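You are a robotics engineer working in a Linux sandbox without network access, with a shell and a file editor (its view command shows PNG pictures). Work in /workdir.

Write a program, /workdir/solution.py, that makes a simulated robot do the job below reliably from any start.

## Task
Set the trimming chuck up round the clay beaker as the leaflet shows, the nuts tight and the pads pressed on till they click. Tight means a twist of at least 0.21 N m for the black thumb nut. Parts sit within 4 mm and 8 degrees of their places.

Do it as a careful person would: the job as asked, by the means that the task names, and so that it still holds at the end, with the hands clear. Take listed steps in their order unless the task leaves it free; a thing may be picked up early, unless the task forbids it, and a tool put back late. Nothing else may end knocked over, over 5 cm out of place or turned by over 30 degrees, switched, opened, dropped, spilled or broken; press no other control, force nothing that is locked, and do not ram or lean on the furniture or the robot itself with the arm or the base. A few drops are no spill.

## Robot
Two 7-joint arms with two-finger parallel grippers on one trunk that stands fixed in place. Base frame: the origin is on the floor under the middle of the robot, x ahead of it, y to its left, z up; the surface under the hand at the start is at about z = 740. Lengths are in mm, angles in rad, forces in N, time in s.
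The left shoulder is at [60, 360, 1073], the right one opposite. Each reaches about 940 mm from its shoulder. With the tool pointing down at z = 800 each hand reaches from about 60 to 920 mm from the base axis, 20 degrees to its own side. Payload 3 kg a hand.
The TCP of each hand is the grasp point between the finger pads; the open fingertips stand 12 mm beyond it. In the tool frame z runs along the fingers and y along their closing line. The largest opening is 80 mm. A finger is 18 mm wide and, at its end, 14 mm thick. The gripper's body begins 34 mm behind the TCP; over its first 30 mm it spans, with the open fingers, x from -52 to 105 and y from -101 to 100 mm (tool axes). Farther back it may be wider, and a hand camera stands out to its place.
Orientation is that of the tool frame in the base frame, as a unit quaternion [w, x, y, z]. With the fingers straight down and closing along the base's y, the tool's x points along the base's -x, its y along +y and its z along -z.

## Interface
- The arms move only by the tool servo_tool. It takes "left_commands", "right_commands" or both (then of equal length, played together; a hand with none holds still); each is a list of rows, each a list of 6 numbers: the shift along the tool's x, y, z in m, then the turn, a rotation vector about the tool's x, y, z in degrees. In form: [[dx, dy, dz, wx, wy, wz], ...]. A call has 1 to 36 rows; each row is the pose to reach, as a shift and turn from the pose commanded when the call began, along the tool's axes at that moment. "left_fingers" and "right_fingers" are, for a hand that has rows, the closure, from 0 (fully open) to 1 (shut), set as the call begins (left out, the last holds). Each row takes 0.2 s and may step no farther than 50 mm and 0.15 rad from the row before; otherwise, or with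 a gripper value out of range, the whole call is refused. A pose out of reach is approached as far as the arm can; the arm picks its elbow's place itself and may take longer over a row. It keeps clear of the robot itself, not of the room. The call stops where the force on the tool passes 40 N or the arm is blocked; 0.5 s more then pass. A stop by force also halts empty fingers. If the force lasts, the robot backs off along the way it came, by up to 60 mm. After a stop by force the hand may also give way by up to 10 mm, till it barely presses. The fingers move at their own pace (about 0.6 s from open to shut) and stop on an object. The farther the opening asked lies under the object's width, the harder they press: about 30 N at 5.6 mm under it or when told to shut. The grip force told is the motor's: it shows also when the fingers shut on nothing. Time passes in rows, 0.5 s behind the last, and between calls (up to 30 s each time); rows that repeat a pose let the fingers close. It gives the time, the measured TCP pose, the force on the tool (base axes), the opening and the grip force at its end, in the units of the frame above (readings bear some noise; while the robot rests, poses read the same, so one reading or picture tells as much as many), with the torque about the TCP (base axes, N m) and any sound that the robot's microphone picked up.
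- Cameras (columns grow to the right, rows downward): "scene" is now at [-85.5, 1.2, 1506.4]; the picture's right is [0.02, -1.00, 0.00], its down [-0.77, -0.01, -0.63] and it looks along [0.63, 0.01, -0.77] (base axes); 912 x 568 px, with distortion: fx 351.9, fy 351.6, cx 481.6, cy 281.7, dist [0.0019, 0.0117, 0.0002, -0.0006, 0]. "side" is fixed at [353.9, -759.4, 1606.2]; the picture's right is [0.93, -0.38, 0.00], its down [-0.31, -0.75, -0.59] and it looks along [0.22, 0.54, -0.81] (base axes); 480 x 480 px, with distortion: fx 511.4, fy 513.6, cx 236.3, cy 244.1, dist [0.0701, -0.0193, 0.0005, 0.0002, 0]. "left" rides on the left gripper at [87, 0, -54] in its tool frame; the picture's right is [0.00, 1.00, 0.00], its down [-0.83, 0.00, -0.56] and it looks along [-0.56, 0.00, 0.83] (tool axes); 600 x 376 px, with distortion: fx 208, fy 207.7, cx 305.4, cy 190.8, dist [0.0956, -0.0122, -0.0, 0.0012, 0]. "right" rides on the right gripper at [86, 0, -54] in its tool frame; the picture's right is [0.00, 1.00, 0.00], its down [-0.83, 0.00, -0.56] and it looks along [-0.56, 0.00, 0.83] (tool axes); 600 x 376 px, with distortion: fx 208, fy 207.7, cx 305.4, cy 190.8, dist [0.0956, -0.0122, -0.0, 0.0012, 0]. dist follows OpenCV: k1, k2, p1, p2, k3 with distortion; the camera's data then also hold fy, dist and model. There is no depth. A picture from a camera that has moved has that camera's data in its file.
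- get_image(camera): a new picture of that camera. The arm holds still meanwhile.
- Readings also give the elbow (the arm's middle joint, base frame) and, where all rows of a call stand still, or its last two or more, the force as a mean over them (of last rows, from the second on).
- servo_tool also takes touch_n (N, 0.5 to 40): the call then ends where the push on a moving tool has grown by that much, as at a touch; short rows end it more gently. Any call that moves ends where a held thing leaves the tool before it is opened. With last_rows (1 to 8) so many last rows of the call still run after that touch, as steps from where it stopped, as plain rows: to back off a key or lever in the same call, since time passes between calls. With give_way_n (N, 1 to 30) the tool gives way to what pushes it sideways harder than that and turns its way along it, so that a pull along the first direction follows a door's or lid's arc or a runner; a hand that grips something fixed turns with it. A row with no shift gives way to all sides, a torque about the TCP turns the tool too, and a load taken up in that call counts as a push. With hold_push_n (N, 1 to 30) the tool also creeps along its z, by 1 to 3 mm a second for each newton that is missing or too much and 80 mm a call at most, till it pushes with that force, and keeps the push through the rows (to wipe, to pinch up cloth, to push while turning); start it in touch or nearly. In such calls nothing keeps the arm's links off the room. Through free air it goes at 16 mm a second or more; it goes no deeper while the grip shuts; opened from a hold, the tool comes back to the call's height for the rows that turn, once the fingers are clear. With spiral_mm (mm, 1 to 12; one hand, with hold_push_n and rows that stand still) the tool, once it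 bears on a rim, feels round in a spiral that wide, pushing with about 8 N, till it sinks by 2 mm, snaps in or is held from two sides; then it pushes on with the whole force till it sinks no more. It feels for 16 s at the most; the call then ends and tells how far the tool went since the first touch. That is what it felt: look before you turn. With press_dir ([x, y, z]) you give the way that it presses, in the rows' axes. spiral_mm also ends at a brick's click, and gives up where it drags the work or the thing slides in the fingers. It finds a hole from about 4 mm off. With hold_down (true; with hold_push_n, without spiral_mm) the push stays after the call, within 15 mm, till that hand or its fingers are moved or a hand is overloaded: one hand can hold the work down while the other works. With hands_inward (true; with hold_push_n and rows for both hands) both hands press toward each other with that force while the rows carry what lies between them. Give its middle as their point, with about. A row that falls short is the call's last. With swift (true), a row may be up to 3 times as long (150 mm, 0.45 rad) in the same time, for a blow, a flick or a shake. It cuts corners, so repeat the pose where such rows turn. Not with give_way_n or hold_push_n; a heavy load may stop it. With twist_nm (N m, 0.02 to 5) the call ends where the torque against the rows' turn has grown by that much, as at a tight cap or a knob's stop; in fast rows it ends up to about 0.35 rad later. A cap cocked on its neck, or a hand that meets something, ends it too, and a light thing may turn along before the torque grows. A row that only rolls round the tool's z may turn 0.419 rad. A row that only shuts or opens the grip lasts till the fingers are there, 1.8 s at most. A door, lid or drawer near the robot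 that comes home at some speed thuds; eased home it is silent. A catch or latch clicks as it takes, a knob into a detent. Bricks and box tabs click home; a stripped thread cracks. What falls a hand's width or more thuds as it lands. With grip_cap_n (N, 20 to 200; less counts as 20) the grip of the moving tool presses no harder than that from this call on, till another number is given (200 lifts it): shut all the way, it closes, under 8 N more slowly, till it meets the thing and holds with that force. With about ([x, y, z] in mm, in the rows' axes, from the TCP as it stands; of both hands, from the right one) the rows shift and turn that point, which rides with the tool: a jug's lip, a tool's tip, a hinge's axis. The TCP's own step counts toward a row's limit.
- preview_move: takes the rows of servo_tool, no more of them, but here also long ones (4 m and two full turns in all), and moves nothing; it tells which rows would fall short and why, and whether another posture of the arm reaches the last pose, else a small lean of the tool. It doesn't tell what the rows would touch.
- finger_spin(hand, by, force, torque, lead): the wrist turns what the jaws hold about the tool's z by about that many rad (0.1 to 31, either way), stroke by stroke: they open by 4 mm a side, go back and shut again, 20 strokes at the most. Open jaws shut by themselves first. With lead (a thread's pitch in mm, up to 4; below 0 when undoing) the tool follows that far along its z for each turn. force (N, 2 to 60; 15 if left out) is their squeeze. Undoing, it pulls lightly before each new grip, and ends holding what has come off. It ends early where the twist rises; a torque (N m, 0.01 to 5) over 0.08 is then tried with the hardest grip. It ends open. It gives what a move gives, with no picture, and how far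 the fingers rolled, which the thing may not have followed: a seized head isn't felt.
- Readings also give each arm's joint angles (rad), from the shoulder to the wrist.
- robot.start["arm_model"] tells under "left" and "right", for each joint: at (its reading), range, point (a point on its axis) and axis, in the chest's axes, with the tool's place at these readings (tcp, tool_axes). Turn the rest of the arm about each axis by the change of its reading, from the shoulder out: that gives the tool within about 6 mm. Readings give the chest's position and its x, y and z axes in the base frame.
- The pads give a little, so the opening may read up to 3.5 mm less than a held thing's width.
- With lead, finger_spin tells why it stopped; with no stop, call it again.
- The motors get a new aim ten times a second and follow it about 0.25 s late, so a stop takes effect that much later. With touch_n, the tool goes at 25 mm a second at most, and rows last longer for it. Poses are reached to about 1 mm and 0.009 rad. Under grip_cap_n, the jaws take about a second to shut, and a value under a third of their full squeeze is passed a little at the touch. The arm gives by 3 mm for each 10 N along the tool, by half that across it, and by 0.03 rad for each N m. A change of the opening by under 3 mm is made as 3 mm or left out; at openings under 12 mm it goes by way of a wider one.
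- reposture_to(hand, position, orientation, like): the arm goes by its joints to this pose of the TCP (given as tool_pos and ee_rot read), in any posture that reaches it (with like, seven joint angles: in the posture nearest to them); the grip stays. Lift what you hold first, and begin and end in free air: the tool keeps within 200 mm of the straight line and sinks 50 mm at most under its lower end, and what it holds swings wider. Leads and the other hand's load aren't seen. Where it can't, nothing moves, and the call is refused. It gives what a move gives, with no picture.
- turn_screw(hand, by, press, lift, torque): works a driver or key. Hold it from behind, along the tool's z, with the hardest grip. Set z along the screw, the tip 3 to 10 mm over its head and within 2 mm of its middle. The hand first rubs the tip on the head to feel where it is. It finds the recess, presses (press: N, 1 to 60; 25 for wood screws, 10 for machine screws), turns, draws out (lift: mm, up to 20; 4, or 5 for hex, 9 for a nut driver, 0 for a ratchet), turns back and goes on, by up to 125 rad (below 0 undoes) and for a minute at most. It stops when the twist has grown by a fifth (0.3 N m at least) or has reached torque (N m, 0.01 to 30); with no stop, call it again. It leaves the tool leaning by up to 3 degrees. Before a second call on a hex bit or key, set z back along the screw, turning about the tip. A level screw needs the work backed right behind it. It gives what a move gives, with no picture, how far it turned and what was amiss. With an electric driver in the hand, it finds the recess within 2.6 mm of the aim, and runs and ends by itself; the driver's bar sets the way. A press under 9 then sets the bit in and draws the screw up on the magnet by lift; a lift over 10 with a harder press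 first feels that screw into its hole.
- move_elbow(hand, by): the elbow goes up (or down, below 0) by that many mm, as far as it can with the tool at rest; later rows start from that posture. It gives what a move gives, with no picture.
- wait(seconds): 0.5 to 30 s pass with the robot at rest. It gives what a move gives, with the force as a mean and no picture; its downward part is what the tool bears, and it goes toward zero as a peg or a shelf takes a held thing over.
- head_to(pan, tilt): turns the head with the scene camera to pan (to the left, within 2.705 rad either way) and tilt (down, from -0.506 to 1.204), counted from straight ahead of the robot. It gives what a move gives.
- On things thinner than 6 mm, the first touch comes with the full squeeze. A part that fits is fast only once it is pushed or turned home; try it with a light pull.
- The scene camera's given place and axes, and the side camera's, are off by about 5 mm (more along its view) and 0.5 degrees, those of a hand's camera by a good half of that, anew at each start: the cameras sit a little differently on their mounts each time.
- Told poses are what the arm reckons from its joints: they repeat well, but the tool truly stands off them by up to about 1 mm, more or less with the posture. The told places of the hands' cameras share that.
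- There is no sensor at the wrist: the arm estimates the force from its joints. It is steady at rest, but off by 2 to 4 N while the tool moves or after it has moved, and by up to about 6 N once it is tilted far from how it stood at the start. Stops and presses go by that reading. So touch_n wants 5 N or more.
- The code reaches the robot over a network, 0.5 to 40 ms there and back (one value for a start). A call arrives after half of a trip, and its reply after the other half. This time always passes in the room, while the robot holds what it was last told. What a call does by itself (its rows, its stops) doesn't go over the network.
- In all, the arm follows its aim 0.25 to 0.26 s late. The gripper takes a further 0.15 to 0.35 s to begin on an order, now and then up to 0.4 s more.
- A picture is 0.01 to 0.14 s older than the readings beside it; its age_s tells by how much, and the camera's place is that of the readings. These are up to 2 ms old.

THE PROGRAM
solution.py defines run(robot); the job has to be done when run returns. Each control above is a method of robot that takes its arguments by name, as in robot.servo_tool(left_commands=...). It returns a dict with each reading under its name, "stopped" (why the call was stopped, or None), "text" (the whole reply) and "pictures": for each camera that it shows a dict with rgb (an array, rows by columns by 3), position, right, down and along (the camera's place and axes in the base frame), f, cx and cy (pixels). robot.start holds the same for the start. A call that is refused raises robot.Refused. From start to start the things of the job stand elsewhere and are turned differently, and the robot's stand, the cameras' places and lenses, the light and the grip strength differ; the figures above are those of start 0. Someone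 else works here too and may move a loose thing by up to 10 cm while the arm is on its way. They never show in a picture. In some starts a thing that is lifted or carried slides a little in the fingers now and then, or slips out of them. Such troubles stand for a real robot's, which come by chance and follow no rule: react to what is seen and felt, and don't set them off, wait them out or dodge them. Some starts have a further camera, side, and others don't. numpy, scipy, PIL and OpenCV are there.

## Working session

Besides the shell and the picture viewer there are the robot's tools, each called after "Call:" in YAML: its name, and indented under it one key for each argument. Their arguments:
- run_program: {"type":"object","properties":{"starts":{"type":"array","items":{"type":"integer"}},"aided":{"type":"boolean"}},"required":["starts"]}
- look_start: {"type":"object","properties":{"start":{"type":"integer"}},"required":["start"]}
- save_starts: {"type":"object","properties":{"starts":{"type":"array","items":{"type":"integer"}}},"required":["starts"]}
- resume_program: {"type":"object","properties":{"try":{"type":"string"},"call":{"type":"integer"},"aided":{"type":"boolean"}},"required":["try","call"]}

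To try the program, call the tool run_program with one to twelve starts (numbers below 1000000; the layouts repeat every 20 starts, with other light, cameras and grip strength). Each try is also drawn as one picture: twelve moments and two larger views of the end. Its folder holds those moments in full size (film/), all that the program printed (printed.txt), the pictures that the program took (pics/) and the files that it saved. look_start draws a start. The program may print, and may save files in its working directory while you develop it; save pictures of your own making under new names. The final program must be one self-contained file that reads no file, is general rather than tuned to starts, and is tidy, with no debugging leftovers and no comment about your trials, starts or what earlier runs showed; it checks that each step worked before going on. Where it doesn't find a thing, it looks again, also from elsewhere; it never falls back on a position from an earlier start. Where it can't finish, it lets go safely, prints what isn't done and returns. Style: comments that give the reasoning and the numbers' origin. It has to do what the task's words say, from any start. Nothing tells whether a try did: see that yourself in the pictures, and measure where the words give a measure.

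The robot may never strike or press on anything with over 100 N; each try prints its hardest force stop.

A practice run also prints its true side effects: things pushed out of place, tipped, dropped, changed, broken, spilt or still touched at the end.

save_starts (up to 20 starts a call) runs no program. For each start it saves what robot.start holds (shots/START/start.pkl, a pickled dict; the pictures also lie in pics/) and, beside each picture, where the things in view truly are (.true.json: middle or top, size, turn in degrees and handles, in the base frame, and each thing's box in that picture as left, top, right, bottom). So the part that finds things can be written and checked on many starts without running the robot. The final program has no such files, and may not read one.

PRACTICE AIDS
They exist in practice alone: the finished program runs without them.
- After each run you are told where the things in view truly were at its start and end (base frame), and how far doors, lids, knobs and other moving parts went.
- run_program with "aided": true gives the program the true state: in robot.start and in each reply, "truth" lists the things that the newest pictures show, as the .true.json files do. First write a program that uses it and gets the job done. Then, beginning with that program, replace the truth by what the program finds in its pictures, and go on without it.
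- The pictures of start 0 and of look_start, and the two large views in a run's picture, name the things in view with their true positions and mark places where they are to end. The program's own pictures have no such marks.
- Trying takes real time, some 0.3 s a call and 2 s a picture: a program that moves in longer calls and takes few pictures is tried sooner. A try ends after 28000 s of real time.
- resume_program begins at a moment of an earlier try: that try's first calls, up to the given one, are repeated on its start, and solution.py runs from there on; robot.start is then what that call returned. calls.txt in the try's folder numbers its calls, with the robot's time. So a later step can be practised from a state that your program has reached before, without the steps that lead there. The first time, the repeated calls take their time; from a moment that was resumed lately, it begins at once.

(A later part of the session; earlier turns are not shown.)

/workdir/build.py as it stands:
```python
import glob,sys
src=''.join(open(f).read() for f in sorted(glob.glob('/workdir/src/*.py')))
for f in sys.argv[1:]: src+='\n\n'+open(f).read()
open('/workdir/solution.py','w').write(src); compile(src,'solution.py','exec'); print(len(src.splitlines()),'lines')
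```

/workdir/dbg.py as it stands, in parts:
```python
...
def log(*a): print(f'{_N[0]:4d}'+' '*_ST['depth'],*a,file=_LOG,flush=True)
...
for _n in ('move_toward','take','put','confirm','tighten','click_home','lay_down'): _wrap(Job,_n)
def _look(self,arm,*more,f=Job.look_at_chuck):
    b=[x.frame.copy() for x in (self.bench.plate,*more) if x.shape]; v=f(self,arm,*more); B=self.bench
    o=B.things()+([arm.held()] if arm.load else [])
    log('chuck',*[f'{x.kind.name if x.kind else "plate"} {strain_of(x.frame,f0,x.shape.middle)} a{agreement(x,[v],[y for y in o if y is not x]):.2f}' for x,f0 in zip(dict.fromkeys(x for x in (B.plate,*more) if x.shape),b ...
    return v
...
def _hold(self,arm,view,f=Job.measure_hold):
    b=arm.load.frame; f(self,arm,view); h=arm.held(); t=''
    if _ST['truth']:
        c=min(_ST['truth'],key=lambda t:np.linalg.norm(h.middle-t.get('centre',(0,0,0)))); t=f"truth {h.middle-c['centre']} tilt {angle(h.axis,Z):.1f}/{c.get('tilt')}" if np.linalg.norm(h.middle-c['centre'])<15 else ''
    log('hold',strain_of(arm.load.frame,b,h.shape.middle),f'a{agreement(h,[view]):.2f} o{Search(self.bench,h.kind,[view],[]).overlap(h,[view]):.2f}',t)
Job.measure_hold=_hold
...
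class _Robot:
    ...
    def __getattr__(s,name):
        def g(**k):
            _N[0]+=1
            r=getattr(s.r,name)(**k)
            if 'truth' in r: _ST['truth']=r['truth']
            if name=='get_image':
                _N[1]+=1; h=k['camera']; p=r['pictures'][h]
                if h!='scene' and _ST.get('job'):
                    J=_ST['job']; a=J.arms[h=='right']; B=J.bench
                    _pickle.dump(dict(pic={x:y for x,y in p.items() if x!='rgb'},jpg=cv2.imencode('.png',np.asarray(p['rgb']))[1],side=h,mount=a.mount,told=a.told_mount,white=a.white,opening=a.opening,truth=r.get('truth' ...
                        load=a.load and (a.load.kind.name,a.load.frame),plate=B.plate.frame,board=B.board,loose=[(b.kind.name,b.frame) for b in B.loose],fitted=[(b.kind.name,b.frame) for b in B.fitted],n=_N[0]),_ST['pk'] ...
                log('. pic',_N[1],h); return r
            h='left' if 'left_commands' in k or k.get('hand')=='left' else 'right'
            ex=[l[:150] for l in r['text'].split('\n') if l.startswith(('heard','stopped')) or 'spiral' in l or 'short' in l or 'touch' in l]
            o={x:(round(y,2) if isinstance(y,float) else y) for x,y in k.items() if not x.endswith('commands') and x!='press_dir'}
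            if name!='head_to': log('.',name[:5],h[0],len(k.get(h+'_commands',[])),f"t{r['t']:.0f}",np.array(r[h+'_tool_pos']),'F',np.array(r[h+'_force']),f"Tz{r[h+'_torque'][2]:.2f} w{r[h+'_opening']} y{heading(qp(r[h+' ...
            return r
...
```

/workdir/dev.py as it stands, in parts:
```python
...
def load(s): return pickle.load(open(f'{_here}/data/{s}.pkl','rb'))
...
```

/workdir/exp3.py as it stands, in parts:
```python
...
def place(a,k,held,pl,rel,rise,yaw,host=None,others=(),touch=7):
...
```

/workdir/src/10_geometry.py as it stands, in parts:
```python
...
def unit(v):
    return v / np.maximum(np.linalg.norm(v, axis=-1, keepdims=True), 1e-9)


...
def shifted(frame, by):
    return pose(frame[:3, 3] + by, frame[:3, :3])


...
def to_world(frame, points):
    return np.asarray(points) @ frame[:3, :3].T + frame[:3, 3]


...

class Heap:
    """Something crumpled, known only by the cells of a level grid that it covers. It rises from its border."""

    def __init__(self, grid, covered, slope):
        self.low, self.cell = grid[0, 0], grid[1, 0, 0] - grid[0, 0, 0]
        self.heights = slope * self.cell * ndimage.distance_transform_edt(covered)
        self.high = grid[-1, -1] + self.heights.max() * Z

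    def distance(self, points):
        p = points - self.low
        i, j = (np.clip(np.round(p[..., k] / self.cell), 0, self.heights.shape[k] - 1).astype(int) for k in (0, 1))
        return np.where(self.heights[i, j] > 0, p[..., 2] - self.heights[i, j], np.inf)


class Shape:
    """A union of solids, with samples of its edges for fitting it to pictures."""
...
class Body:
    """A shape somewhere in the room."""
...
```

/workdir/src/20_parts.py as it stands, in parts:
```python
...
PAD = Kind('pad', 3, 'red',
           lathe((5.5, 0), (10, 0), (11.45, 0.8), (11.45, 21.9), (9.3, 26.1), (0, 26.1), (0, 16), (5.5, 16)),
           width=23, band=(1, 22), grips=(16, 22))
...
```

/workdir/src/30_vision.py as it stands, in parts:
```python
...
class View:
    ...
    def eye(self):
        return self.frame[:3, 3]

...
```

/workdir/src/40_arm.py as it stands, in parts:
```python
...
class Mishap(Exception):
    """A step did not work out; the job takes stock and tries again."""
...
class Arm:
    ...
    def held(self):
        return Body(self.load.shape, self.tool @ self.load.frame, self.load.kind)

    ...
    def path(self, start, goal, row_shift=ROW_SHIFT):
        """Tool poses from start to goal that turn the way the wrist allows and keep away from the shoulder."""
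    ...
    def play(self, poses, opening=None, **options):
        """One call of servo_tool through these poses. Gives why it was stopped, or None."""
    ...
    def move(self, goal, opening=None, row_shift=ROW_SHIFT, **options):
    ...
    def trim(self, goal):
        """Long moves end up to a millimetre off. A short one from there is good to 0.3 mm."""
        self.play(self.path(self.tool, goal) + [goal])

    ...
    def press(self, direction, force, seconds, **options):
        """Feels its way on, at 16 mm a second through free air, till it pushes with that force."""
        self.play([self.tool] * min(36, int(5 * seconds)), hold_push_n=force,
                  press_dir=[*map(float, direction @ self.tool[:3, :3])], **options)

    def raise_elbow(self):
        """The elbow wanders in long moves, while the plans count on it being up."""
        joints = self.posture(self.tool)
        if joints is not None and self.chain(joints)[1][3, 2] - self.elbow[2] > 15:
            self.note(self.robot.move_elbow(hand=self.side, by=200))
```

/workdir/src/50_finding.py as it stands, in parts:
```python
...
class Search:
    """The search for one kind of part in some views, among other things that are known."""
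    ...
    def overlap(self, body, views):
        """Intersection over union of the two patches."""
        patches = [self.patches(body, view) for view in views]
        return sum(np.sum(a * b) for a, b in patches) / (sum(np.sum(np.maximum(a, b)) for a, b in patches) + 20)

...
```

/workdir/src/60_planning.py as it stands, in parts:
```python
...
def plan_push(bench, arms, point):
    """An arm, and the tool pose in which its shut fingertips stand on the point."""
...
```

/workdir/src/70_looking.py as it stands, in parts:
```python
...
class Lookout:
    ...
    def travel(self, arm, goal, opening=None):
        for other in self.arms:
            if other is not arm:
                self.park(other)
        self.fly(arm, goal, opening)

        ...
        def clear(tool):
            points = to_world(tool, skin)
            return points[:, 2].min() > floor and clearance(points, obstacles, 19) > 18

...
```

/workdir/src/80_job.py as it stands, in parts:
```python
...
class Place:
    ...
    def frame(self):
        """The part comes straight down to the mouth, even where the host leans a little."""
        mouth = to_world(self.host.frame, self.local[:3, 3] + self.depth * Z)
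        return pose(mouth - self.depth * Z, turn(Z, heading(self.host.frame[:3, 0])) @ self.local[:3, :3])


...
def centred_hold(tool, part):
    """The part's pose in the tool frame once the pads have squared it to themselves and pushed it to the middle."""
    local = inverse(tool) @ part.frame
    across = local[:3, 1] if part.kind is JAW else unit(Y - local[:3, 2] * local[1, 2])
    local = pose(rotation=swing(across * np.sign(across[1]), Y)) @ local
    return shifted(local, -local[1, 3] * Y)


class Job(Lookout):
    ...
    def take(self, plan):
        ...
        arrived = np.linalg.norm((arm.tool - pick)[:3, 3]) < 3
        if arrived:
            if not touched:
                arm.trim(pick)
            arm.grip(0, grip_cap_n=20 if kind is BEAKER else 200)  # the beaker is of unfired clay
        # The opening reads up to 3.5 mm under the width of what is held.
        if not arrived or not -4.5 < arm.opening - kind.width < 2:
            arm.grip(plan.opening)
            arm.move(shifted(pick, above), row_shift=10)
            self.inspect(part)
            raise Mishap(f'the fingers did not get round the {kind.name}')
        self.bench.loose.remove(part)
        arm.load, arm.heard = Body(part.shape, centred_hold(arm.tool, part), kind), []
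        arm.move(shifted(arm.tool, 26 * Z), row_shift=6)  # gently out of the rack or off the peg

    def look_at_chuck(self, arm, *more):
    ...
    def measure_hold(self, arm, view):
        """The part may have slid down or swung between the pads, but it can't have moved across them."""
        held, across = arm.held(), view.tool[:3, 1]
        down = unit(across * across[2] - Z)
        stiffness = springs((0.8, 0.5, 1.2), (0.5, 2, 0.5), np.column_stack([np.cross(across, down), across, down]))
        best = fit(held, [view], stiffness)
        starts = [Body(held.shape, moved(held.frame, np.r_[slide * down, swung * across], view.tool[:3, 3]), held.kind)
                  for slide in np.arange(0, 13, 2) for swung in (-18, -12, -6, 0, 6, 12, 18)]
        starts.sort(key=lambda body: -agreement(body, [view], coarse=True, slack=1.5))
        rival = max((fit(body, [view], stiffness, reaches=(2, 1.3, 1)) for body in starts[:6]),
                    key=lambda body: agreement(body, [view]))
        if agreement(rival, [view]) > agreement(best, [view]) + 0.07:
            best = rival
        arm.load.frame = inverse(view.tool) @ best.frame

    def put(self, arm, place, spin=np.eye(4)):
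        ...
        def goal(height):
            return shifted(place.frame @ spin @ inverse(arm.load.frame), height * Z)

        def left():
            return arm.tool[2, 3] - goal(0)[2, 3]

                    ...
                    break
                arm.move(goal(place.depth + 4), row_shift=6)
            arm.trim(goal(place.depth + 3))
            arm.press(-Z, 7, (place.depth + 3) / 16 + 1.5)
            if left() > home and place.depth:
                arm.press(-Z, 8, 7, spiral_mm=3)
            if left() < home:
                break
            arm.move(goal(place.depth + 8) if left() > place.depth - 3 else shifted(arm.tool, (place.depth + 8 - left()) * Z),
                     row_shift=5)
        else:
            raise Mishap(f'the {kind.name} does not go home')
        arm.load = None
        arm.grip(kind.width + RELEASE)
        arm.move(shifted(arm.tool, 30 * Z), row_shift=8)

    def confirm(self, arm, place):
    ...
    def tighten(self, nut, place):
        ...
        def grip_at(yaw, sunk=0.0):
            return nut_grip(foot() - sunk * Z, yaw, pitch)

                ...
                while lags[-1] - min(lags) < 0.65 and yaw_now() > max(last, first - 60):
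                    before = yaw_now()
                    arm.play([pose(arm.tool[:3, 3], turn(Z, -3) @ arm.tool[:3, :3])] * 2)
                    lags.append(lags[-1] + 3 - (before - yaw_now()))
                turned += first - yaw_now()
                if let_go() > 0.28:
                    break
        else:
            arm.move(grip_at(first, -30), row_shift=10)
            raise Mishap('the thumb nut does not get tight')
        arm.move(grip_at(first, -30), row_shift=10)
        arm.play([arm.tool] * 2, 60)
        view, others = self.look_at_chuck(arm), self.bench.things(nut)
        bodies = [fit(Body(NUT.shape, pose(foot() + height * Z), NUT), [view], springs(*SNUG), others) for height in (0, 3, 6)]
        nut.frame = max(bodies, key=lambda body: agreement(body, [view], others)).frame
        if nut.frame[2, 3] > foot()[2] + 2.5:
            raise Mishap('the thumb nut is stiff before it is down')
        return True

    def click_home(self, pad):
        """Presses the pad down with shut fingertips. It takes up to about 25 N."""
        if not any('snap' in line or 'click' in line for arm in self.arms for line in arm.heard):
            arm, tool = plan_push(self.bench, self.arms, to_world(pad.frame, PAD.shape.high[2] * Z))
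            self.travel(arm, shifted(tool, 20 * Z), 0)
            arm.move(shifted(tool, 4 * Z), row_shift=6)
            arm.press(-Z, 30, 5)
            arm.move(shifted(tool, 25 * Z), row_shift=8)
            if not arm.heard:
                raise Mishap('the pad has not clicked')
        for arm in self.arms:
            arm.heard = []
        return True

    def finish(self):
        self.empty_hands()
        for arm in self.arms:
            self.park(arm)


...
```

View /workdir/tmp/a.png

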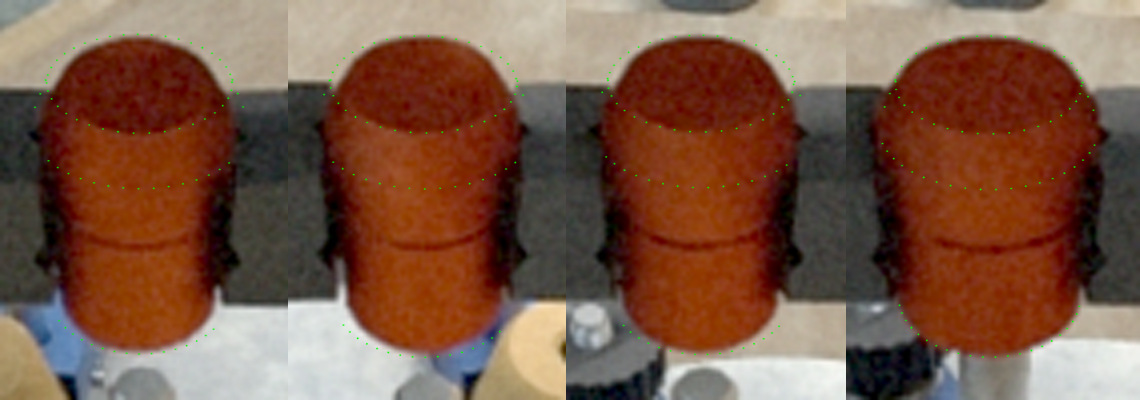

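```bash
cd /workdir && python - <<'E'
p='src/10_geometry.py'; s=open(p).read()
s=s.replace('''class Heap:''','''class Squashed:
    """A solid, narrowed along a direction to a share of its width."""

    def __init__(self, solid, direction, share):
        self.solid, self.low, self.high = solid, solid.low, solid.high
        self.matrix = np.eye(3) - (1 - share) * np.outer(direction, direction)

    def edges(self, spacing, facets):
        found = self.solid.edges(spacing, facets)
        return np.column_stack([found[:, :3] @ self.matrix, found[:, 3:]])

    def distance(self, points):
        return self.solid.distance(points @ np.linalg.inv(self.matrix))


class Heap:''')
open(p,'w').write(s)
p='src/80_job.py'; s=open(p).read()
s=s.replace('''        down = unit(across * across[2] - Z)
''','''        if held.kind is PAD:  # the rubber gives in the grip
            held.shape = Shape(Squashed(*PAD.shape.solids, arm.load.frame[1, :3], min(arm.opening / PAD.width, 1)))
        down = unit(across * across[2] - Z)
''')
a=s.index('    def click_home'); b=s.index('    def finish')
s=s[:a]+'''    def click_home(self, pad):
        """Presses the pad down with shut fingertips, harder and harder till it clicks. That may take 25 N."""
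        def clicked():
            return any('snap' in sound or 'click' in sound for arm in self.arms for sound in arm.heard)

        if not clicked():
            arm, tool = plan_push(self.bench, self.arms, to_world(pad.frame, PAD.shape.high[2] * Z))
            self.travel(arm, shifted(tool, 20 * Z), 0)
            arm.move(shifted(tool, 4 * Z), row_shift=6)
            arm.trim(shifted(tool, 2 * Z))
            for force in (14, 20, 25, 30, 30):
                if not clicked():
                    arm.press(-Z, force, 3)
            arm.lift(25)
        if not clicked():
            raise Mishap('the pad has not clicked')
        return True

'''+s[b:]
s=s.replace('''        arm.load, arm.heard = Body(part.shape, centred_hold(arm.tool, part), kind), []
        arm.move(shifted(arm.tool, 26 * Z), row_shift=6)  # gently out of the rack or off the peg
''','''        arm.load = Body(part.shape, centred_hold(arm.tool, part), kind)
        for either in self.arms:
            either.heard.clear()
        arm.lift(26)
''')
s=s.replace('''        arm.move(shifted(arm.tool, 30 * Z), row_shift=8)
''','''        arm.lift(30)
''')
s=s.replace('''            arm.move(goal(place.depth + 8) if left() > place.depth - 3 else shifted(arm.tool, (place.depth + 8 - left()) * Z),
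                     row_shift=5)
''','''            arm.lift(max(place.depth + 8 - left(), 5))
''')
s=s.replace("            arm.move(grip_at(first, -30), row_shift=10)\n","            arm.lift(30)\n").replace("        arm.move(grip_at(first, -30), row_shift=10)\n","        arm.lift(30)\n")
s=s.replace("            arm.move(shifted(pick, above), row_shift=10)\n","            arm.lift(above[2])\n")
open(p,'w').write(s)
p='src/40_arm.py'; s=open(p).read()
s=s.replace('''    def raise_elbow''','''    def lift(self, height):
        """Straight up, gently. Rows count from the commanded pose, which after a push lies under the tool."""
        end = self.tool[2, 3] + height
        for _ in range(3):
            if end - self.tool[2, 3] > 4:
                if stopped := self.play(self.path(self.tool, shifted(self.tool, (end - self.tool[2, 3]) * Z), 6)):
                    raise Mishap(stopped)

    def raise_elbow''')
open(p,'w').write(s)
s=open('dbg.py').read()
s=s.replace("            if name!='head_to': log(","            if 'twist_nm' in k: _ST.setdefault('st',[]).append('S' if r['stopped'] else '-')\n            if name!='head_to': log(")
s=s.replace("def _look(self","""def _tight(self,nut,place,f=Job.tighten):
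    _ST['st']=[]
    try: return f(self,nut,place)
    finally: log('strokes',''.join(_ST['st']),'nut z',nut.frame[2,3].round(1))
Job.tighten=_tight
def _look(self""")
s=s.replace("b=arm.load.frame; f(self,arm,view); h=arm.held(); t=''","b=arm.load.frame; f(self,arm,view); h=arm.held(); t=''\n    if h.kind is PAD: h.shape=Shape(Squashed(*PAD.shape.solids, arm.load.frame[1, :3], min(arm.opening / PAD.width, 1)))")
s=s.replace(" o{Search(self.bench,h.kind,[view],[]).overlap(h,[view]):.2f}","")
open('dbg.py','w').write(s)
E
python build.py dbg.py; cat > rep.py <<'E'
# compact anomaly report of run logs
import sys,glob,re,numpy as np
for pat in sys.argv[1:]:
  for d in sorted(glob.glob(f'runs/{pat}*')):
    try: L=open(d+'/log.txt').read().split('\n')
    except FileNotFoundError: print(d,'no log'); continue
    print('==',d); last=''; st=[]; insp={}; snap=[]; conf={}
    for i,l in enumerate(L):
        n=l[:4].strip(); t=l[4:].strip()
        if t.startswith('> take '): last=t[7:].split(' at ')[0]+' '+re.search(r'lean.* b \d+',t).group(0)
        if t.startswith('!!') and not L[i-1][4:].strip().startswith('!!'): print(' ',n,last,t[:200])
        if t.startswith('> lay_down'): print(' ',n,t[:130])
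        if t.startswith('hold'):
            v=np.array(re.search(r'\[(.*?)\]',t).group(1).split(),float); a=float(re.search(r' a([\d.]+)',t).group(1)); m=re.search(r'truth \[(.*?)\] tilt ([\d.]+)/(\d+)',t)
            e=np.array(m.group(1).split(),float)-(.7,0,-.5) if m else np.zeros(3)
            if np.linalg.norm(v[:3])>1.8 or np.linalg.norm(v[3:])>3 or a<.42 or np.linalg.norm(e)>2 or m and abs(float(m.group(2))-float(m.group(3)))>3: print(' ',n,last,t)
        if t.startswith('chuck'):
            v=np.array(re.search(r'\[(.*?)\]',t).group(1).split(),float); a=min(map(float,re.findall(r' a([\d.]+)',t)))
            if np.linalg.norm(v[:3])>2 or a<.38: print(' ',n,last,t)
        if 'spiral' in t: print(' ',n,last,'spiral',t[t.find("['"):][:120])
        elif 'stopped in' in t and 'twist_nm' not in t: print(' ',n,last,t[:230])
        if 'heard' in t:
            if 'snap' in t: snap.append(re.search(r"hold_push_n': (\d+)",t).group(1) if 'hold_push' in t else '?')
            else: print(' ',n,last,t[t.find("['"):][:100])
        if t.startswith('strokes'): st.append(t[8:].replace(' nut z ','@'))
        m=re.match(r'= (0\.\d+|-0\.\d+) ([a-z ]+)\[',t)
        if m: insp.setdefault(m.group(2),[]).append(float(m.group(1)))
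        m=re.match(r'= ([a-z ]+)\[.*? (0\.\d+)@',t)
        if m: conf.setdefault(m.group(1),[]).append(float(m.group(2)))
    print('  nuts',*st,'snap',*snap,'| insp',*[f'{k[-4:]}{min(v):.2f}' for k,v in insp.items() if min(v)<.6],'| conf',*[f'{k[-4:]}{min(v):.2f}' for k,v in conf.items() if min(v)<.5],'| elbow',sum('move_' in l and '. ' in l[:14] for l in L))
E
python rep.py 014
```

```text
1841 lines
== runs/014_start14
  251 left jaw lean 0 b 0 !! Mishap('the jaw is not where it was')
  294 left jaw lean 0 b 0 spiral ['the left tool went since the first touch: [-0.4, 0.1, -19.2]', 'stopped in row 21 (left hand): it sank and bears again
  319 left jaw lean 0 b 0 spiral ['the left tool went since the first touch: [-1.0, 0.2, -0.2]']
  920 right pad lean 0 b 0 hold [ -0.6   0.    0.3   0.  -17.5   0. ] a0.60 o0.95
  923 right pad lean 0 b 0 hold [ 0.3 -0.1 -0.2 -0.1 11.6 -0. ] a0.50 o0.95
  953 right pad lean 0 b 0 hold [ -0.7  -0.    0.3   0.  -17.3   0. ] a0.59 o0.96
  956 right pad lean 0 b 0 hold [ 0.2 -0.  -0.3 -0.  12.2 -0. ] a0.55 o0.94
  986 right pad lean 0 b 0 hold [-0.1 -0.2  0.3 -0.   1.1  0. ] a0.35 o0.92 truth [ 0.8  0.3 -0.5] tilt 1.4/0
  1023 left beaker lean 10 b 10 spiral ['the left tool went since the first touch: [-0.5, -0.9, -1.4]']
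  nuts snap 30 30 30 | insp post0.53 | conf | elbow 3
```

Call:
run_program:
  starts: [0,1,6,7,12,13,17,19]
  aided: true

```text
start 0: the program ran to its end; ended at 1637 s after 1038 calls; force stops 0; side effects: none; picture: runs/015_start0/film.png
truly, at the start (base frame, mm): chuck plate middle [565.0, -75.0, 789.0], turned -90.0 degrees; chuck jaw middle [548.0, 126.0, 761.0], turned 54.0 degrees; nylon washer middle [580.0, -245.0, 766.0], turned -90.0 degrees; steel chuck post middle [655.0, -265.0, 787.0], turned -90.0 degrees; chuck jaw middle [571.0, 343.0, 749.0], turned -178.0 degrees; nylon washer middle [580.0, -295.0, 766.0], turned -90.0 degrees; steel chuck post middle [655.0, -320.0, 787.0], turned -90.0 degrees; chuck jaw middle [671.0, 225.0, 761.0], turned -135.0 degrees; nylon washer middle [580.0, -345.0, 766.0], turned -90.0 degrees; steel chuck post middle [655.0, -375.0, 787.0], turned -90.0 degrees; cork mat middle [435.0, 105.0, 758.0], turned -90.0 degrees; wooden centring cone middle [401.0, 200.0, 771.0], turned 47.0 degrees; upturned clay beaker middle [429.0, 346.0, 768.0], turned -174.0 degrees; brass trimming spinner middle [406.0, 37.0, 762.0], turned 111.0 degrees; black thumb nut middle [534.0, -256.0, 760.0], turned 126.0 degrees; rubber pad middle [417.0, -108.0, 765.0], turned 118.0 degrees
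truly, at the end (base frame, mm): chuck plate middle [566.0, -75.0, 789.0], turned -91.0 degrees; chuck jaw middle [638.0, -76.0, 791.0], turned -1.0 degrees; nylon washer middle [520.0, 8.0, 802.0], turned -151.0 degrees; steel chuck post middle [609.0, -75.0, 817.0], turned -61.0 degrees; chuck jaw middle [530.0, -136.0, 791.0], turned -121.0 degrees; nylon washer middle [659.0, -76.0, 802.0], turned -90.0 degrees; steel chuck post middle [546.0, -37.0, 817.0], turned -88.0 degrees; chuck jaw middle [531.0, -12.0, 791.0], turned 119.0 degrees; nylon washer middle [518.0, -156.0, 802.0], turned -91.0 degrees; steel chuck post middle [545.0, -111.0, 817.0], turned -93.0 degrees; cork mat middle [566.0, -75.0, 788.0], turned -75.0 degrees; wooden centring cone middle [566.0, -75.0, 813.0], turned 44.0 degrees; upturned clay beaker middle [566.0, -75.0, 838.0], turned 8.0 degrees; brass trimming spinner middle [567.0, -75.0, 886.0], turned 111.0 degrees; black thumb nut middle [520.0, 7.0, 812.0], turned 113.0 degrees; rubber pad middle [546.0, -37.0, 849.0], turned 124.0 degrees
The chuck is set up.
calls [1038, 145] cpu 102

start 1: the program ran to its end; ended at 1772 s after 1067 calls; force stops 0; side effects: none; picture: runs/015_start1/film.png
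truly, at the start (base frame, mm): chuck plate middle [715.0, 25.0, 789.0], turned -90.0 degrees; chuck jaw middle [808.0, 222.0, 761.0], turned 66.0 degrees; nylon washer middle [730.0, -145.0, 766.0], turned -90.0 degrees; steel chuck post middle [805.0, -165.0, 787.0], turned -90.0 degrees; chuck jaw middle [676.0, 270.0, 761.0], turned 44.0 degrees; nylon washer middle [730.0, -195.0, 766.0], turned -90.0 degrees; steel chuck post middle [805.0, -220.0, 787.0], turned -90.0 degrees; chuck jaw middle [730.0, 403.0, 759.0], turned 32.0 degrees; nylon washer middle [730.0, -245.0, 766.0], turned -90.0 degrees; steel chuck post middle [805.0, -275.0, 787.0], turned -90.0 degrees; cork mat middle [585.0, 205.0, 758.0], turned -90.0 degrees; wooden centring cone middle [543.0, 307.0, 771.0], turned -45.0 degrees; upturned clay beaker middle [633.0, 386.0, 796.0], turned -32.0 degrees; brass trimming spinner middle [567.0, 91.0, 762.0], turned 8.0 degrees; black thumb nut middle [655.0, -145.0, 760.0], turned 90.0 degrees; rubber pad middle [569.0, -91.0, 765.0], turned -167.0 degrees
truly, at the end (base frame, mm): chuck plate middle [714.0, 26.0, 789.0], turned -90.0 degrees; chuck jaw middle [786.0, 26.0, 791.0], turned 1.0 degrees; nylon washer middle [667.0, -56.0, 802.0], turned -90.0 degrees; steel chuck post middle [757.0, 26.0, 817.0], turned -91.0 degrees; chuck jaw middle [679.0, -36.0, 791.0], turned -119.0 degrees; nylon washer middle [666.0, 106.0, 802.0], turned -90.0 degrees; steel chuck post middle [693.0, -11.0, 817.0], turned -74.0 degrees; chuck jaw middle [677.0, 87.0, 791.0], turned 121.0 degrees; nylon washer middle [808.0, 27.0, 802.0], turned -90.0 degrees; steel chuck post middle [693.0, 63.0, 817.0], turned -89.0 degrees; cork mat middle [714.0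, 26.0, 788.0], turned -76.0 degrees; wooden centring cone middle [713.0, 26.0, 813.0], turned -18.0 degrees; upturned clay beaker middle [712.0, 27.0, 838.0], turned 1.0 degrees; brass trimming spinner middle [711.0, 28.0, 886.0], turned 7.0 degrees; black thumb nut middle [808.0, 26.0, 812.0], turned 111.0 degrees; rubber pad middle [757.0, 26.0, 849.0], turned -169.0 degrees
The chuck is set up.
calls [1067, 132] cpu 164

start 6: the program ran to its end; ended at 1292 s after 852 calls; force stops 1, the hardest at 40 N; side effects: none; picture: runs/015_start6/film.png
truly, at the start (base frame, mm): chuck plate middle [715.0, -25.0, 789.0], turned -90.0 degrees; chuck jaw middle [802.0, 147.0, 761.0], turned -159.0 degrees; nylon washer middle [730.0, -195.0, 766.0], turned -90.0 degrees; steel chuck post middle [805.0, -215.0, 787.0], turned -90.0 degrees; chuck jaw middle [711.0, 260.0, 761.0], turned -170.0 degrees; nylon washer middle [730.0, -245.0, 766.0], turned -90.0 degrees; steel chuck post middle [805.0, -270.0, 787.0], turned -90.0 degrees; chuck jaw middle [781.0, 313.0, 761.0], turned 171.0 degrees; nylon washer middle [730.0, -295.0, 766.0], turned -90.0 degrees; steel chuck post middle [805.0, -325.0, 787.0], turned -90.0 degrees; cork mat middle [610.0, 186.0, 758.0], turned 101.0 degrees; wooden centring cone middle [563.0, 336.0, 771.0], turned -97.0 degrees; upturned clay beaker middle [658.0, 382.0, 784.0], turned -107.0 degrees; brass trimming spinner middle [570.0, 60.0, 762.0], turned -90.0 degrees; black thumb nut middle [557.0, -125.0, 760.0], turned 56.0 degrees; rubber pad middle [564.0, -29.0, 765.0], turned 180.0 degrees
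truly, at the end (base frame, mm): chuck plate middle [714.0, -26.0, 789.0], turned -91.0 degrees; chuck jaw middle [679.0, 38.0, 791.0], turned 119.0 degrees; nylon washer middle [668.0, 57.0, 802.0], turned -91.0 degrees; steel chuck post middle [805.0, -215.0, 787.0], turned -90.0 degrees; chuck jaw middle [786.0, -26.0, 791.0], turned -1.0 degrees; nylon washer middle [666.0, -106.0, 802.0], turned -46.0 degrees; steel chuck post middle [805.0, -270.0, 787.0], turned -90.0 degrees; chuck jaw middle [678.0, -88.0, 791.0], turned -121.0 degrees; nylon washer middle [809.0, -26.0, 802.0], turned -113.0 degrees; steel chuck post middle [805.0, -325.0, 787.0], turned -90.0 degrees; cork mat middle [715.0, -26.0, 788.0], turned 107.0 degrees; wooden centring cone middle [714.0, -25.0, 813.0], turned -98.0 degrees; upturned clay beaker middle [658.0, 382.0, 784.0], turned -107.0 degrees; brass trimming spinner middle [570.0, 60.0, 762.0], turned -90.0 degrees; black thumb nut middle [808.0, -27.0, 812.0], turned 38.0 degrees; rubber pad middle [564.0, -29.0, 765.0], turned 180.0 degrees
Trying again: the cork mat slipped out of the fingers.
Trying again: the arm did not get there.
Trying again: the arm did not get there.
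Trying again: the arm did not get there.
Trying again: the arm did not get there.
Trying again: the arm did not get there.
Trying again: the arm did not get there.
Trying again: the arm did not get there.
Trying again: the arm did not get there.
Trying again: the arm did not get there.
Trying again: the arm did not get there.
Not finished: ten tries failed with the thumb nut. Fitted so far: {'cork mat': 1, 'cone': 1, 'jaw': 3, 'washer': 3, 'thumb nut': 3}.
The hands could not be cleared: the arm did not get there.
calls [852, 106] cpu 121

start 7: the program ran to its end; ended at 2025 s after 1344 calls; force stops 0; side effects: none; picture: runs/015_start7/film.png
truly, at the start (base frame, mm): chuck plate middle [715.0, -75.0, 789.0], turned -90.0 degrees; chuck jaw middle [837.0, 130.0, 761.0], turned 120.0 degrees; nylon washer middle [730.0, -245.0, 766.0], turned -90.0 degrees; steel chuck post middle [805.0, -265.0, 787.0], turned -90.0 degrees; chuck jaw middle [687.0, 340.0, 749.0], turned -174.0 degrees; nylon washer middle [730.0, -295.0, 766.0], turned -90.0 degrees; steel chuck post middle [805.0, -320.0, 787.0], turned -90.0 degrees; chuck jaw middle [554.0, 280.0, 761.0], turned -9.0 degrees; nylon washer middle [730.0, -345.0, 766.0], turned -90.0 degrees; steel chuck post middle [805.0, -375.0, 787.0], turned -90.0 degrees; cork mat middle [585.0, 105.0, 758.0], turned -90.0 degrees; wooden centring cone middle [658.0, 151.0, 771.0], turned 111.0 degrees; upturned clay beaker middle [809.0, 363.0, 769.0], turned 3.0 degrees; brass trimming spinner middle [570.0, 10.0, 762.0], turned -90.0 degrees; black thumb nut middle [619.0, -236.0, 760.0], turned 90.0 degrees; rubber pad middle [640.0, -284.0, 765.0], turned -114.0 degrees
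truly, at the end (base frame, mm): chuck plate middle [715.0, -75.0, 789.0], turned -91.0 degrees; chuck jaw middle [681.0, -12.0, 791.0], turned 119.0 degrees; nylon washer middle [666.0, -155.0, 802.0], turned -31.0 degrees; steel chuck post middle [757.0, -75.0, 817.0], turned -76.0 degrees; chuck jaw middle [679.0, -136.0, 791.0], turned -121.0 degrees; nylon washer middle [809.0, -76.0, 802.0], turned -90.0 degrees; steel chuck post middle [694.0, -111.0, 817.0], turned -16.0 degrees; chuck jaw middle [786.0, -76.0, 791.0], turned -1.0 degrees; nylon washer middle [669.0, 7.0, 802.0], turned -92.0 degrees; steel chuck post middle [695.0, -38.0, 817.0], turned -89.0 degrees; cork mat middle [714.0, -75.0, 788.0], turned -77.0 degrees; wooden centring cone middle [715.0, -75.0, 813.0], turned 113.0 degrees; upturned clay beaker middle [715.0, -75.0, 838.0], turned -84.0 degrees; brass trimming spinner middle [714.0, -74.0, 886.0], turned -91.0 degrees; black thumb nut middle [666.0, -155.0, 812.0], turned 71.0 degrees; rubber pad middle [694.0, -111.0, 849.0], turned -115.0 degrees
Trying again: stopped in row 4 (left hand): the held thing left the tool; the commanded pose is now the measured one.
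Trying again: the cone slipped out of the fingers.
The chuck is set up.
calls [1344, 145] cpu 137

start 12: the program ran to its end; ended at 1763 s after 1066 calls; force stops 0; side effects: none; picture: runs/015_start12/film.png
truly, at the start (base frame, mm): chuck plate middle [515.0, -25.0, 789.0], turned -90.0 degrees; chuck jaw middle [524.0, 138.0, 761.0], turned 179.0 degrees; nylon washer middle [530.0, -195.0, 766.0], turned -90.0 degrees; steel chuck post middle [605.0, -215.0, 787.0], turned -90.0 degrees; chuck jaw middle [436.0, 382.0, 755.0], turned -106.0 degrees; nylon washer middle [530.0, -245.0, 766.0], turned -90.0 degrees; steel chuck post middle [605.0, -270.0, 787.0], turned -90.0 degrees; chuck jaw middle [580.0, 266.0, 761.0], turned 157.0 degrees; nylon washer middle [530.0, -295.0, 766.0], turned -90.0 degrees; steel chuck post middle [605.0, -325.0, 787.0], turned -90.0 degrees; cork mat middle [350.0, 99.0, 758.0], turned -84.0 degrees; wooden centring cone middle [533.0, 365.0, 765.0], turned -77.0 degrees; upturned clay beaker middle [466.0, 256.0, 796.0], turned -137.0 degrees; brass trimming spinner middle [356.0, 22.0, 762.0], turned -23.0 degrees; black thumb nut middle [473.0, -197.0, 760.0], turned -177.0 degrees; rubber pad middle [366.0, -151.0, 765.0], turned 64.0 degrees
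truly, at the end (base frame, mm): chuck plate middle [516.0, -24.0, 789.0], turned -91.0 degrees; chuck jaw middle [480.0, 37.0, 791.0], turned 119.0 degrees; nylon washer middle [469.0, 57.0, 802.0], turned -90.0 degrees; steel chuck post middle [494.0, -60.0, 817.0], turned -60.0 degrees; chuck jaw middle [588.0, -25.0, 791.0], turned -1.0 degrees; nylon washer middle [468.0, -105.0, 802.0], turned -92.0 degrees; steel chuck post middle [559.0, -25.0, 817.0], turned -89.0 degrees; chuck jaw middle [479.0, -85.0, 791.0], turned -120.0 degrees; nylon washer middle [609.0, -25.0, 802.0], turned -114.0 degrees; steel chuck post middle [495.0, 11.0, 817.0], turned -89.0 degrees; cork mat middle [516.0, -24.0, 788.0], turned -85.0 degrees; wooden centring cone middle [516.0, -24.0, 813.0], turned -78.0 degrees; upturned clay beaker middle [516.0, -24.0, 838.0], turned -177.0 degrees; brass trimming spinner middle [517.0, -25.0, 886.0], turned -22.0 degrees; black thumb nut middle [610.0, -25.0, 812.0], turned 171.0 degrees; rubber pad middle [559.0, -25.0, 849.0], turned 64.0 degrees
Trying again: the thumb nut slipped out of the fingers.
The chuck is set up.
calls [1066, 142] cpu 113

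start 13: the program ran to its end; ended at 1726 s after 1057 calls; force stops 0; side effects: none; picture: runs/015_start13/film.png
truly, at the start (base frame, mm): chuck plate middle [615.0, -75.0, 789.0], turned -90.0 degrees; chuck jaw middle [760.0, 113.0, 760.0], turned 109.0 degrees; nylon washer middle [630.0, -245.0, 766.0], turned -90.0 degrees; steel chuck post middle [705.0, -265.0, 787.0], turned -90.0 degrees; chuck jaw middle [662.0, 175.0, 761.0], turned -180.0 degrees; nylon washer middle [630.0, -295.0, 766.0], turned -90.0 degrees; steel chuck post middle [705.0, -320.0, 787.0], turned -90.0 degrees; chuck jaw middle [655.0, 274.0, 761.0], turned -42.0 degrees; nylon washer middle [630.0, -345.0, 766.0], turned -90.0 degrees; steel chuck post middle [705.0, -375.0, 787.0], turned -90.0 degrees; cork mat middle [428.0, -172.0, 756.0], turned 180.0 degrees; wooden centring cone middle [455.0, 213.0, 771.0], turned -95.0 degrees; upturned clay beaker middle [524.0, 380.0, 768.0], turned 178.0 degrees; brass trimming spinner middle [462.0, 35.0, 762.0], turned 156.0 degrees; black thumb nut middle [555.0, -245.0, 760.0], turned 90.0 degrees; rubber pad middle [512.0, -242.0, 765.0], turned 118.0 degrees
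truly, at the end (base frame, mm): chuck plate middle [616.0, -74.0, 789.0], turned -91.0 degrees; chuck jaw middle [581.0, -11.0, 791.0], turned 119.0 degrees; nylon washer middle [568.0, -155.0, 802.0], turned -135.0 degrees; steel chuck post middle [658.0, -74.0, 817.0], turned -62.0 degrees; chuck jaw middle [579.0, -135.0, 791.0], turned -121.0 degrees; nylon washer middle [709.0, -75.0, 802.0], turned -91.0 degrees; steel chuck post middle [595.0, -110.0, 817.0], turned -94.0 degrees; chuck jaw middle [686.0, -75.0, 791.0], turned -1.0 degrees; nylon washer middle [570.0, 8.0, 802.0], turned -87.0 degrees; steel chuck post middle [595.0, -36.0, 817.0], turned -91.0 degrees; cork mat middle [615.0, -74.0, 788.0], turned 135.0 degrees; wooden centring cone middle [615.0, -74.0, 813.0], turned -90.0 degrees; upturned clay beaker middle [613.0, -74.0, 838.0], turned 86.0 degrees; brass trimming spinner middle [614.0, -75.0, 886.0], turned 154.0 degrees; black thumb nut middle [568.0, -155.0, 812.0], turned 71.0 degrees; rubber pad middle [595.0, -110.0, 849.0], turned 118.0 degrees
The chuck is set up.
calls [1057, 137] cpu 96

start 17: the program ran to its end; ended at 1724 s after 1042 calls; force stops 0; side effects: none; picture: runs/015_start17/film.png
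truly, at the start (base frame, mm): chuck plate middle [715.0, -25.0, 789.0], turned -90.0 degrees; chuck jaw middle [530.0, 164.0, 760.0], turned -50.0 degrees; nylon washer middle [730.0, -195.0, 766.0], turned -90.0 degrees; steel chuck post middle [805.0, -215.0, 787.0], turned -90.0 degrees; chuck jaw middle [762.0, 225.0, 761.0], turned -180.0 degrees; nylon washer middle [730.0, -245.0, 766.0], turned -90.0 degrees; steel chuck post middle [805.0, -270.0, 787.0], turned -90.0 degrees; chuck jaw middle [741.0, 365.0, 756.0], turned -155.0 degrees; nylon washer middle [730.0, -295.0, 766.0], turned -90.0 degrees; steel chuck post middle [805.0, -325.0, 787.0], turned -90.0 degrees; cork mat middle [530.0, -64.0, 756.0], turned -121.0 degrees; wooden centring cone middle [646.0, 386.0, 759.0], turned 170.0 degrees; upturned clay beaker middle [669.0, 258.0, 796.0], turned -2.0 degrees; brass trimming spinner middle [570.0, 60.0, 762.0], turned -90.0 degrees; black thumb nut middle [626.0, -187.0, 760.0], turned -156.0 degrees; rubber pad middle [580.0, -195.0, 765.0], turned 90.0 degrees
truly, at the end (base frame, mm): chuck plate middle [715.0, -25.0, 789.0], turned -90.0 degrees; chuck jaw middle [788.0, -25.0, 791.0], turned -1.0 degrees; nylon washer middle [669.0, 57.0, 802.0], turned -90.0 degrees; steel chuck post middle [694.0, -61.0, 817.0], turned -16.0 degrees; chuck jaw middle [679.0, -86.0, 791.0], turned -120.0 degrees; nylon washer middle [667.0, -106.0, 802.0], turned -88.0 degrees; steel chuck post middle [759.0, -24.0, 817.0], turned -91.0 degrees; chuck jaw middle [680.0, 37.0, 791.0], turned 119.0 degrees; nylon washer middle [810.0, -25.0, 802.0], turned -90.0 degrees; steel chuck post middle [694.0, 12.0, 817.0], turned -90.0 degrees; cork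 mat middle [716.0, -25.0, 788.0], turned -154.0 degrees; wooden centring cone middle [716.0, -25.0, 813.0], turned -172.0 degrees; upturned clay beaker middle [718.0, -26.0, 838.0], turned 0.0 degrees; brass trimming spinner middle [717.0, -27.0, 886.0], turned -90.0 degrees; black thumb nut middle [809.0, -25.0, 812.0], turned -162.0 degrees; rubber pad middle [694.0, 12.0, 849.0], turned 88.0 degrees
The chuck is set up.
calls [1042, 140] cpu 138

start 19: the program ran to its end; ended at 1720 s after 1040 calls; force stops 0; side effects: none; picture: runs/015_start19/film.png
truly, at the start (base frame, mm): chuck plate middle [665.0, 75.0, 789.0], turned -90.0 degrees; chuck jaw middle [757.0, 244.0, 761.0], turned -154.0 degrees; nylon washer middle [680.0, -95.0, 766.0], turned -90.0 degrees; steel chuck post middle [755.0, -115.0, 787.0], turned -90.0 degrees; chuck jaw middle [536.0, 325.0, 761.0], turned 14.0 degrees; nylon washer middle [680.0, -145.0, 766.0], turned -90.0 degrees; steel chuck post middle [755.0, -170.0, 787.0], turned -90.0 degrees; chuck jaw middle [743.0, 449.0, 760.0], turned 135.0 degrees; nylon washer middle [680.0, -195.0, 766.0], turned -90.0 degrees; steel chuck post middle [755.0, -225.0, 787.0], turned -90.0 degrees; cork mat middle [545.0, 248.0, 758.0], turned -173.0 degrees; wooden centring cone middle [594.0, 481.0, 759.0], turned 157.0 degrees; upturned clay beaker middle [682.0, 344.0, 796.0], turned -161.0 degrees; brass trimming spinner middle [512.0, 15.0, 762.0], turned 165.0 degrees; black thumb nut middle [591.0, -80.0, 760.0], turned -77.0 degrees; rubber pad middle [544.0, -99.0, 765.0], turned -94.0 degrees
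truly, at the end (base frame, mm): chuck plate middle [664.0, 75.0, 789.0], turned -90.0 degrees; chuck jaw middle [629.0, 13.0, 791.0], turned -120.0 degrees; nylon washer middle [758.0, 74.0, 802.0], turned -90.0 degrees; steel chuck post middle [707.0, 74.0, 817.0], turned -90.0 degrees; chuck jaw middle [736.0, 74.0, 791.0], turned 0.0 degrees; nylon washer middle [616.0, 156.0, 802.0], turned -90.0 degrees; steel chuck post middle [644.0, 38.0, 817.0], turned -76.0 degrees; chuck jaw middle [628.0, 137.0, 791.0], turned 120.0 degrees; nylon washer middle [617.0, -7.0, 802.0], turned -92.0 degrees; steel chuck post middle [643.0, 111.0, 817.0], turned -89.0 degrees; cork mat middle [664.0, 75.0, 788.0], turned 175.0 degrees; wooden centring cone middle [664.0, 74.0, 813.0], turned 157.0 degrees; upturned clay beaker middle [664.0, 75.0, 838.0], turned -178.0 degrees; brass trimming spinner middle [666.0, 75.0, 886.0], turned 166.0 degrees; black thumb nut middle [758.0, 75.0, 812.0], turned -86.0 degrees; rubber pad middle [707.0, 74.0, 849.0], turned -89.0 degrees
The chuck is set up.
calls [1040, 133] cpu 144
```

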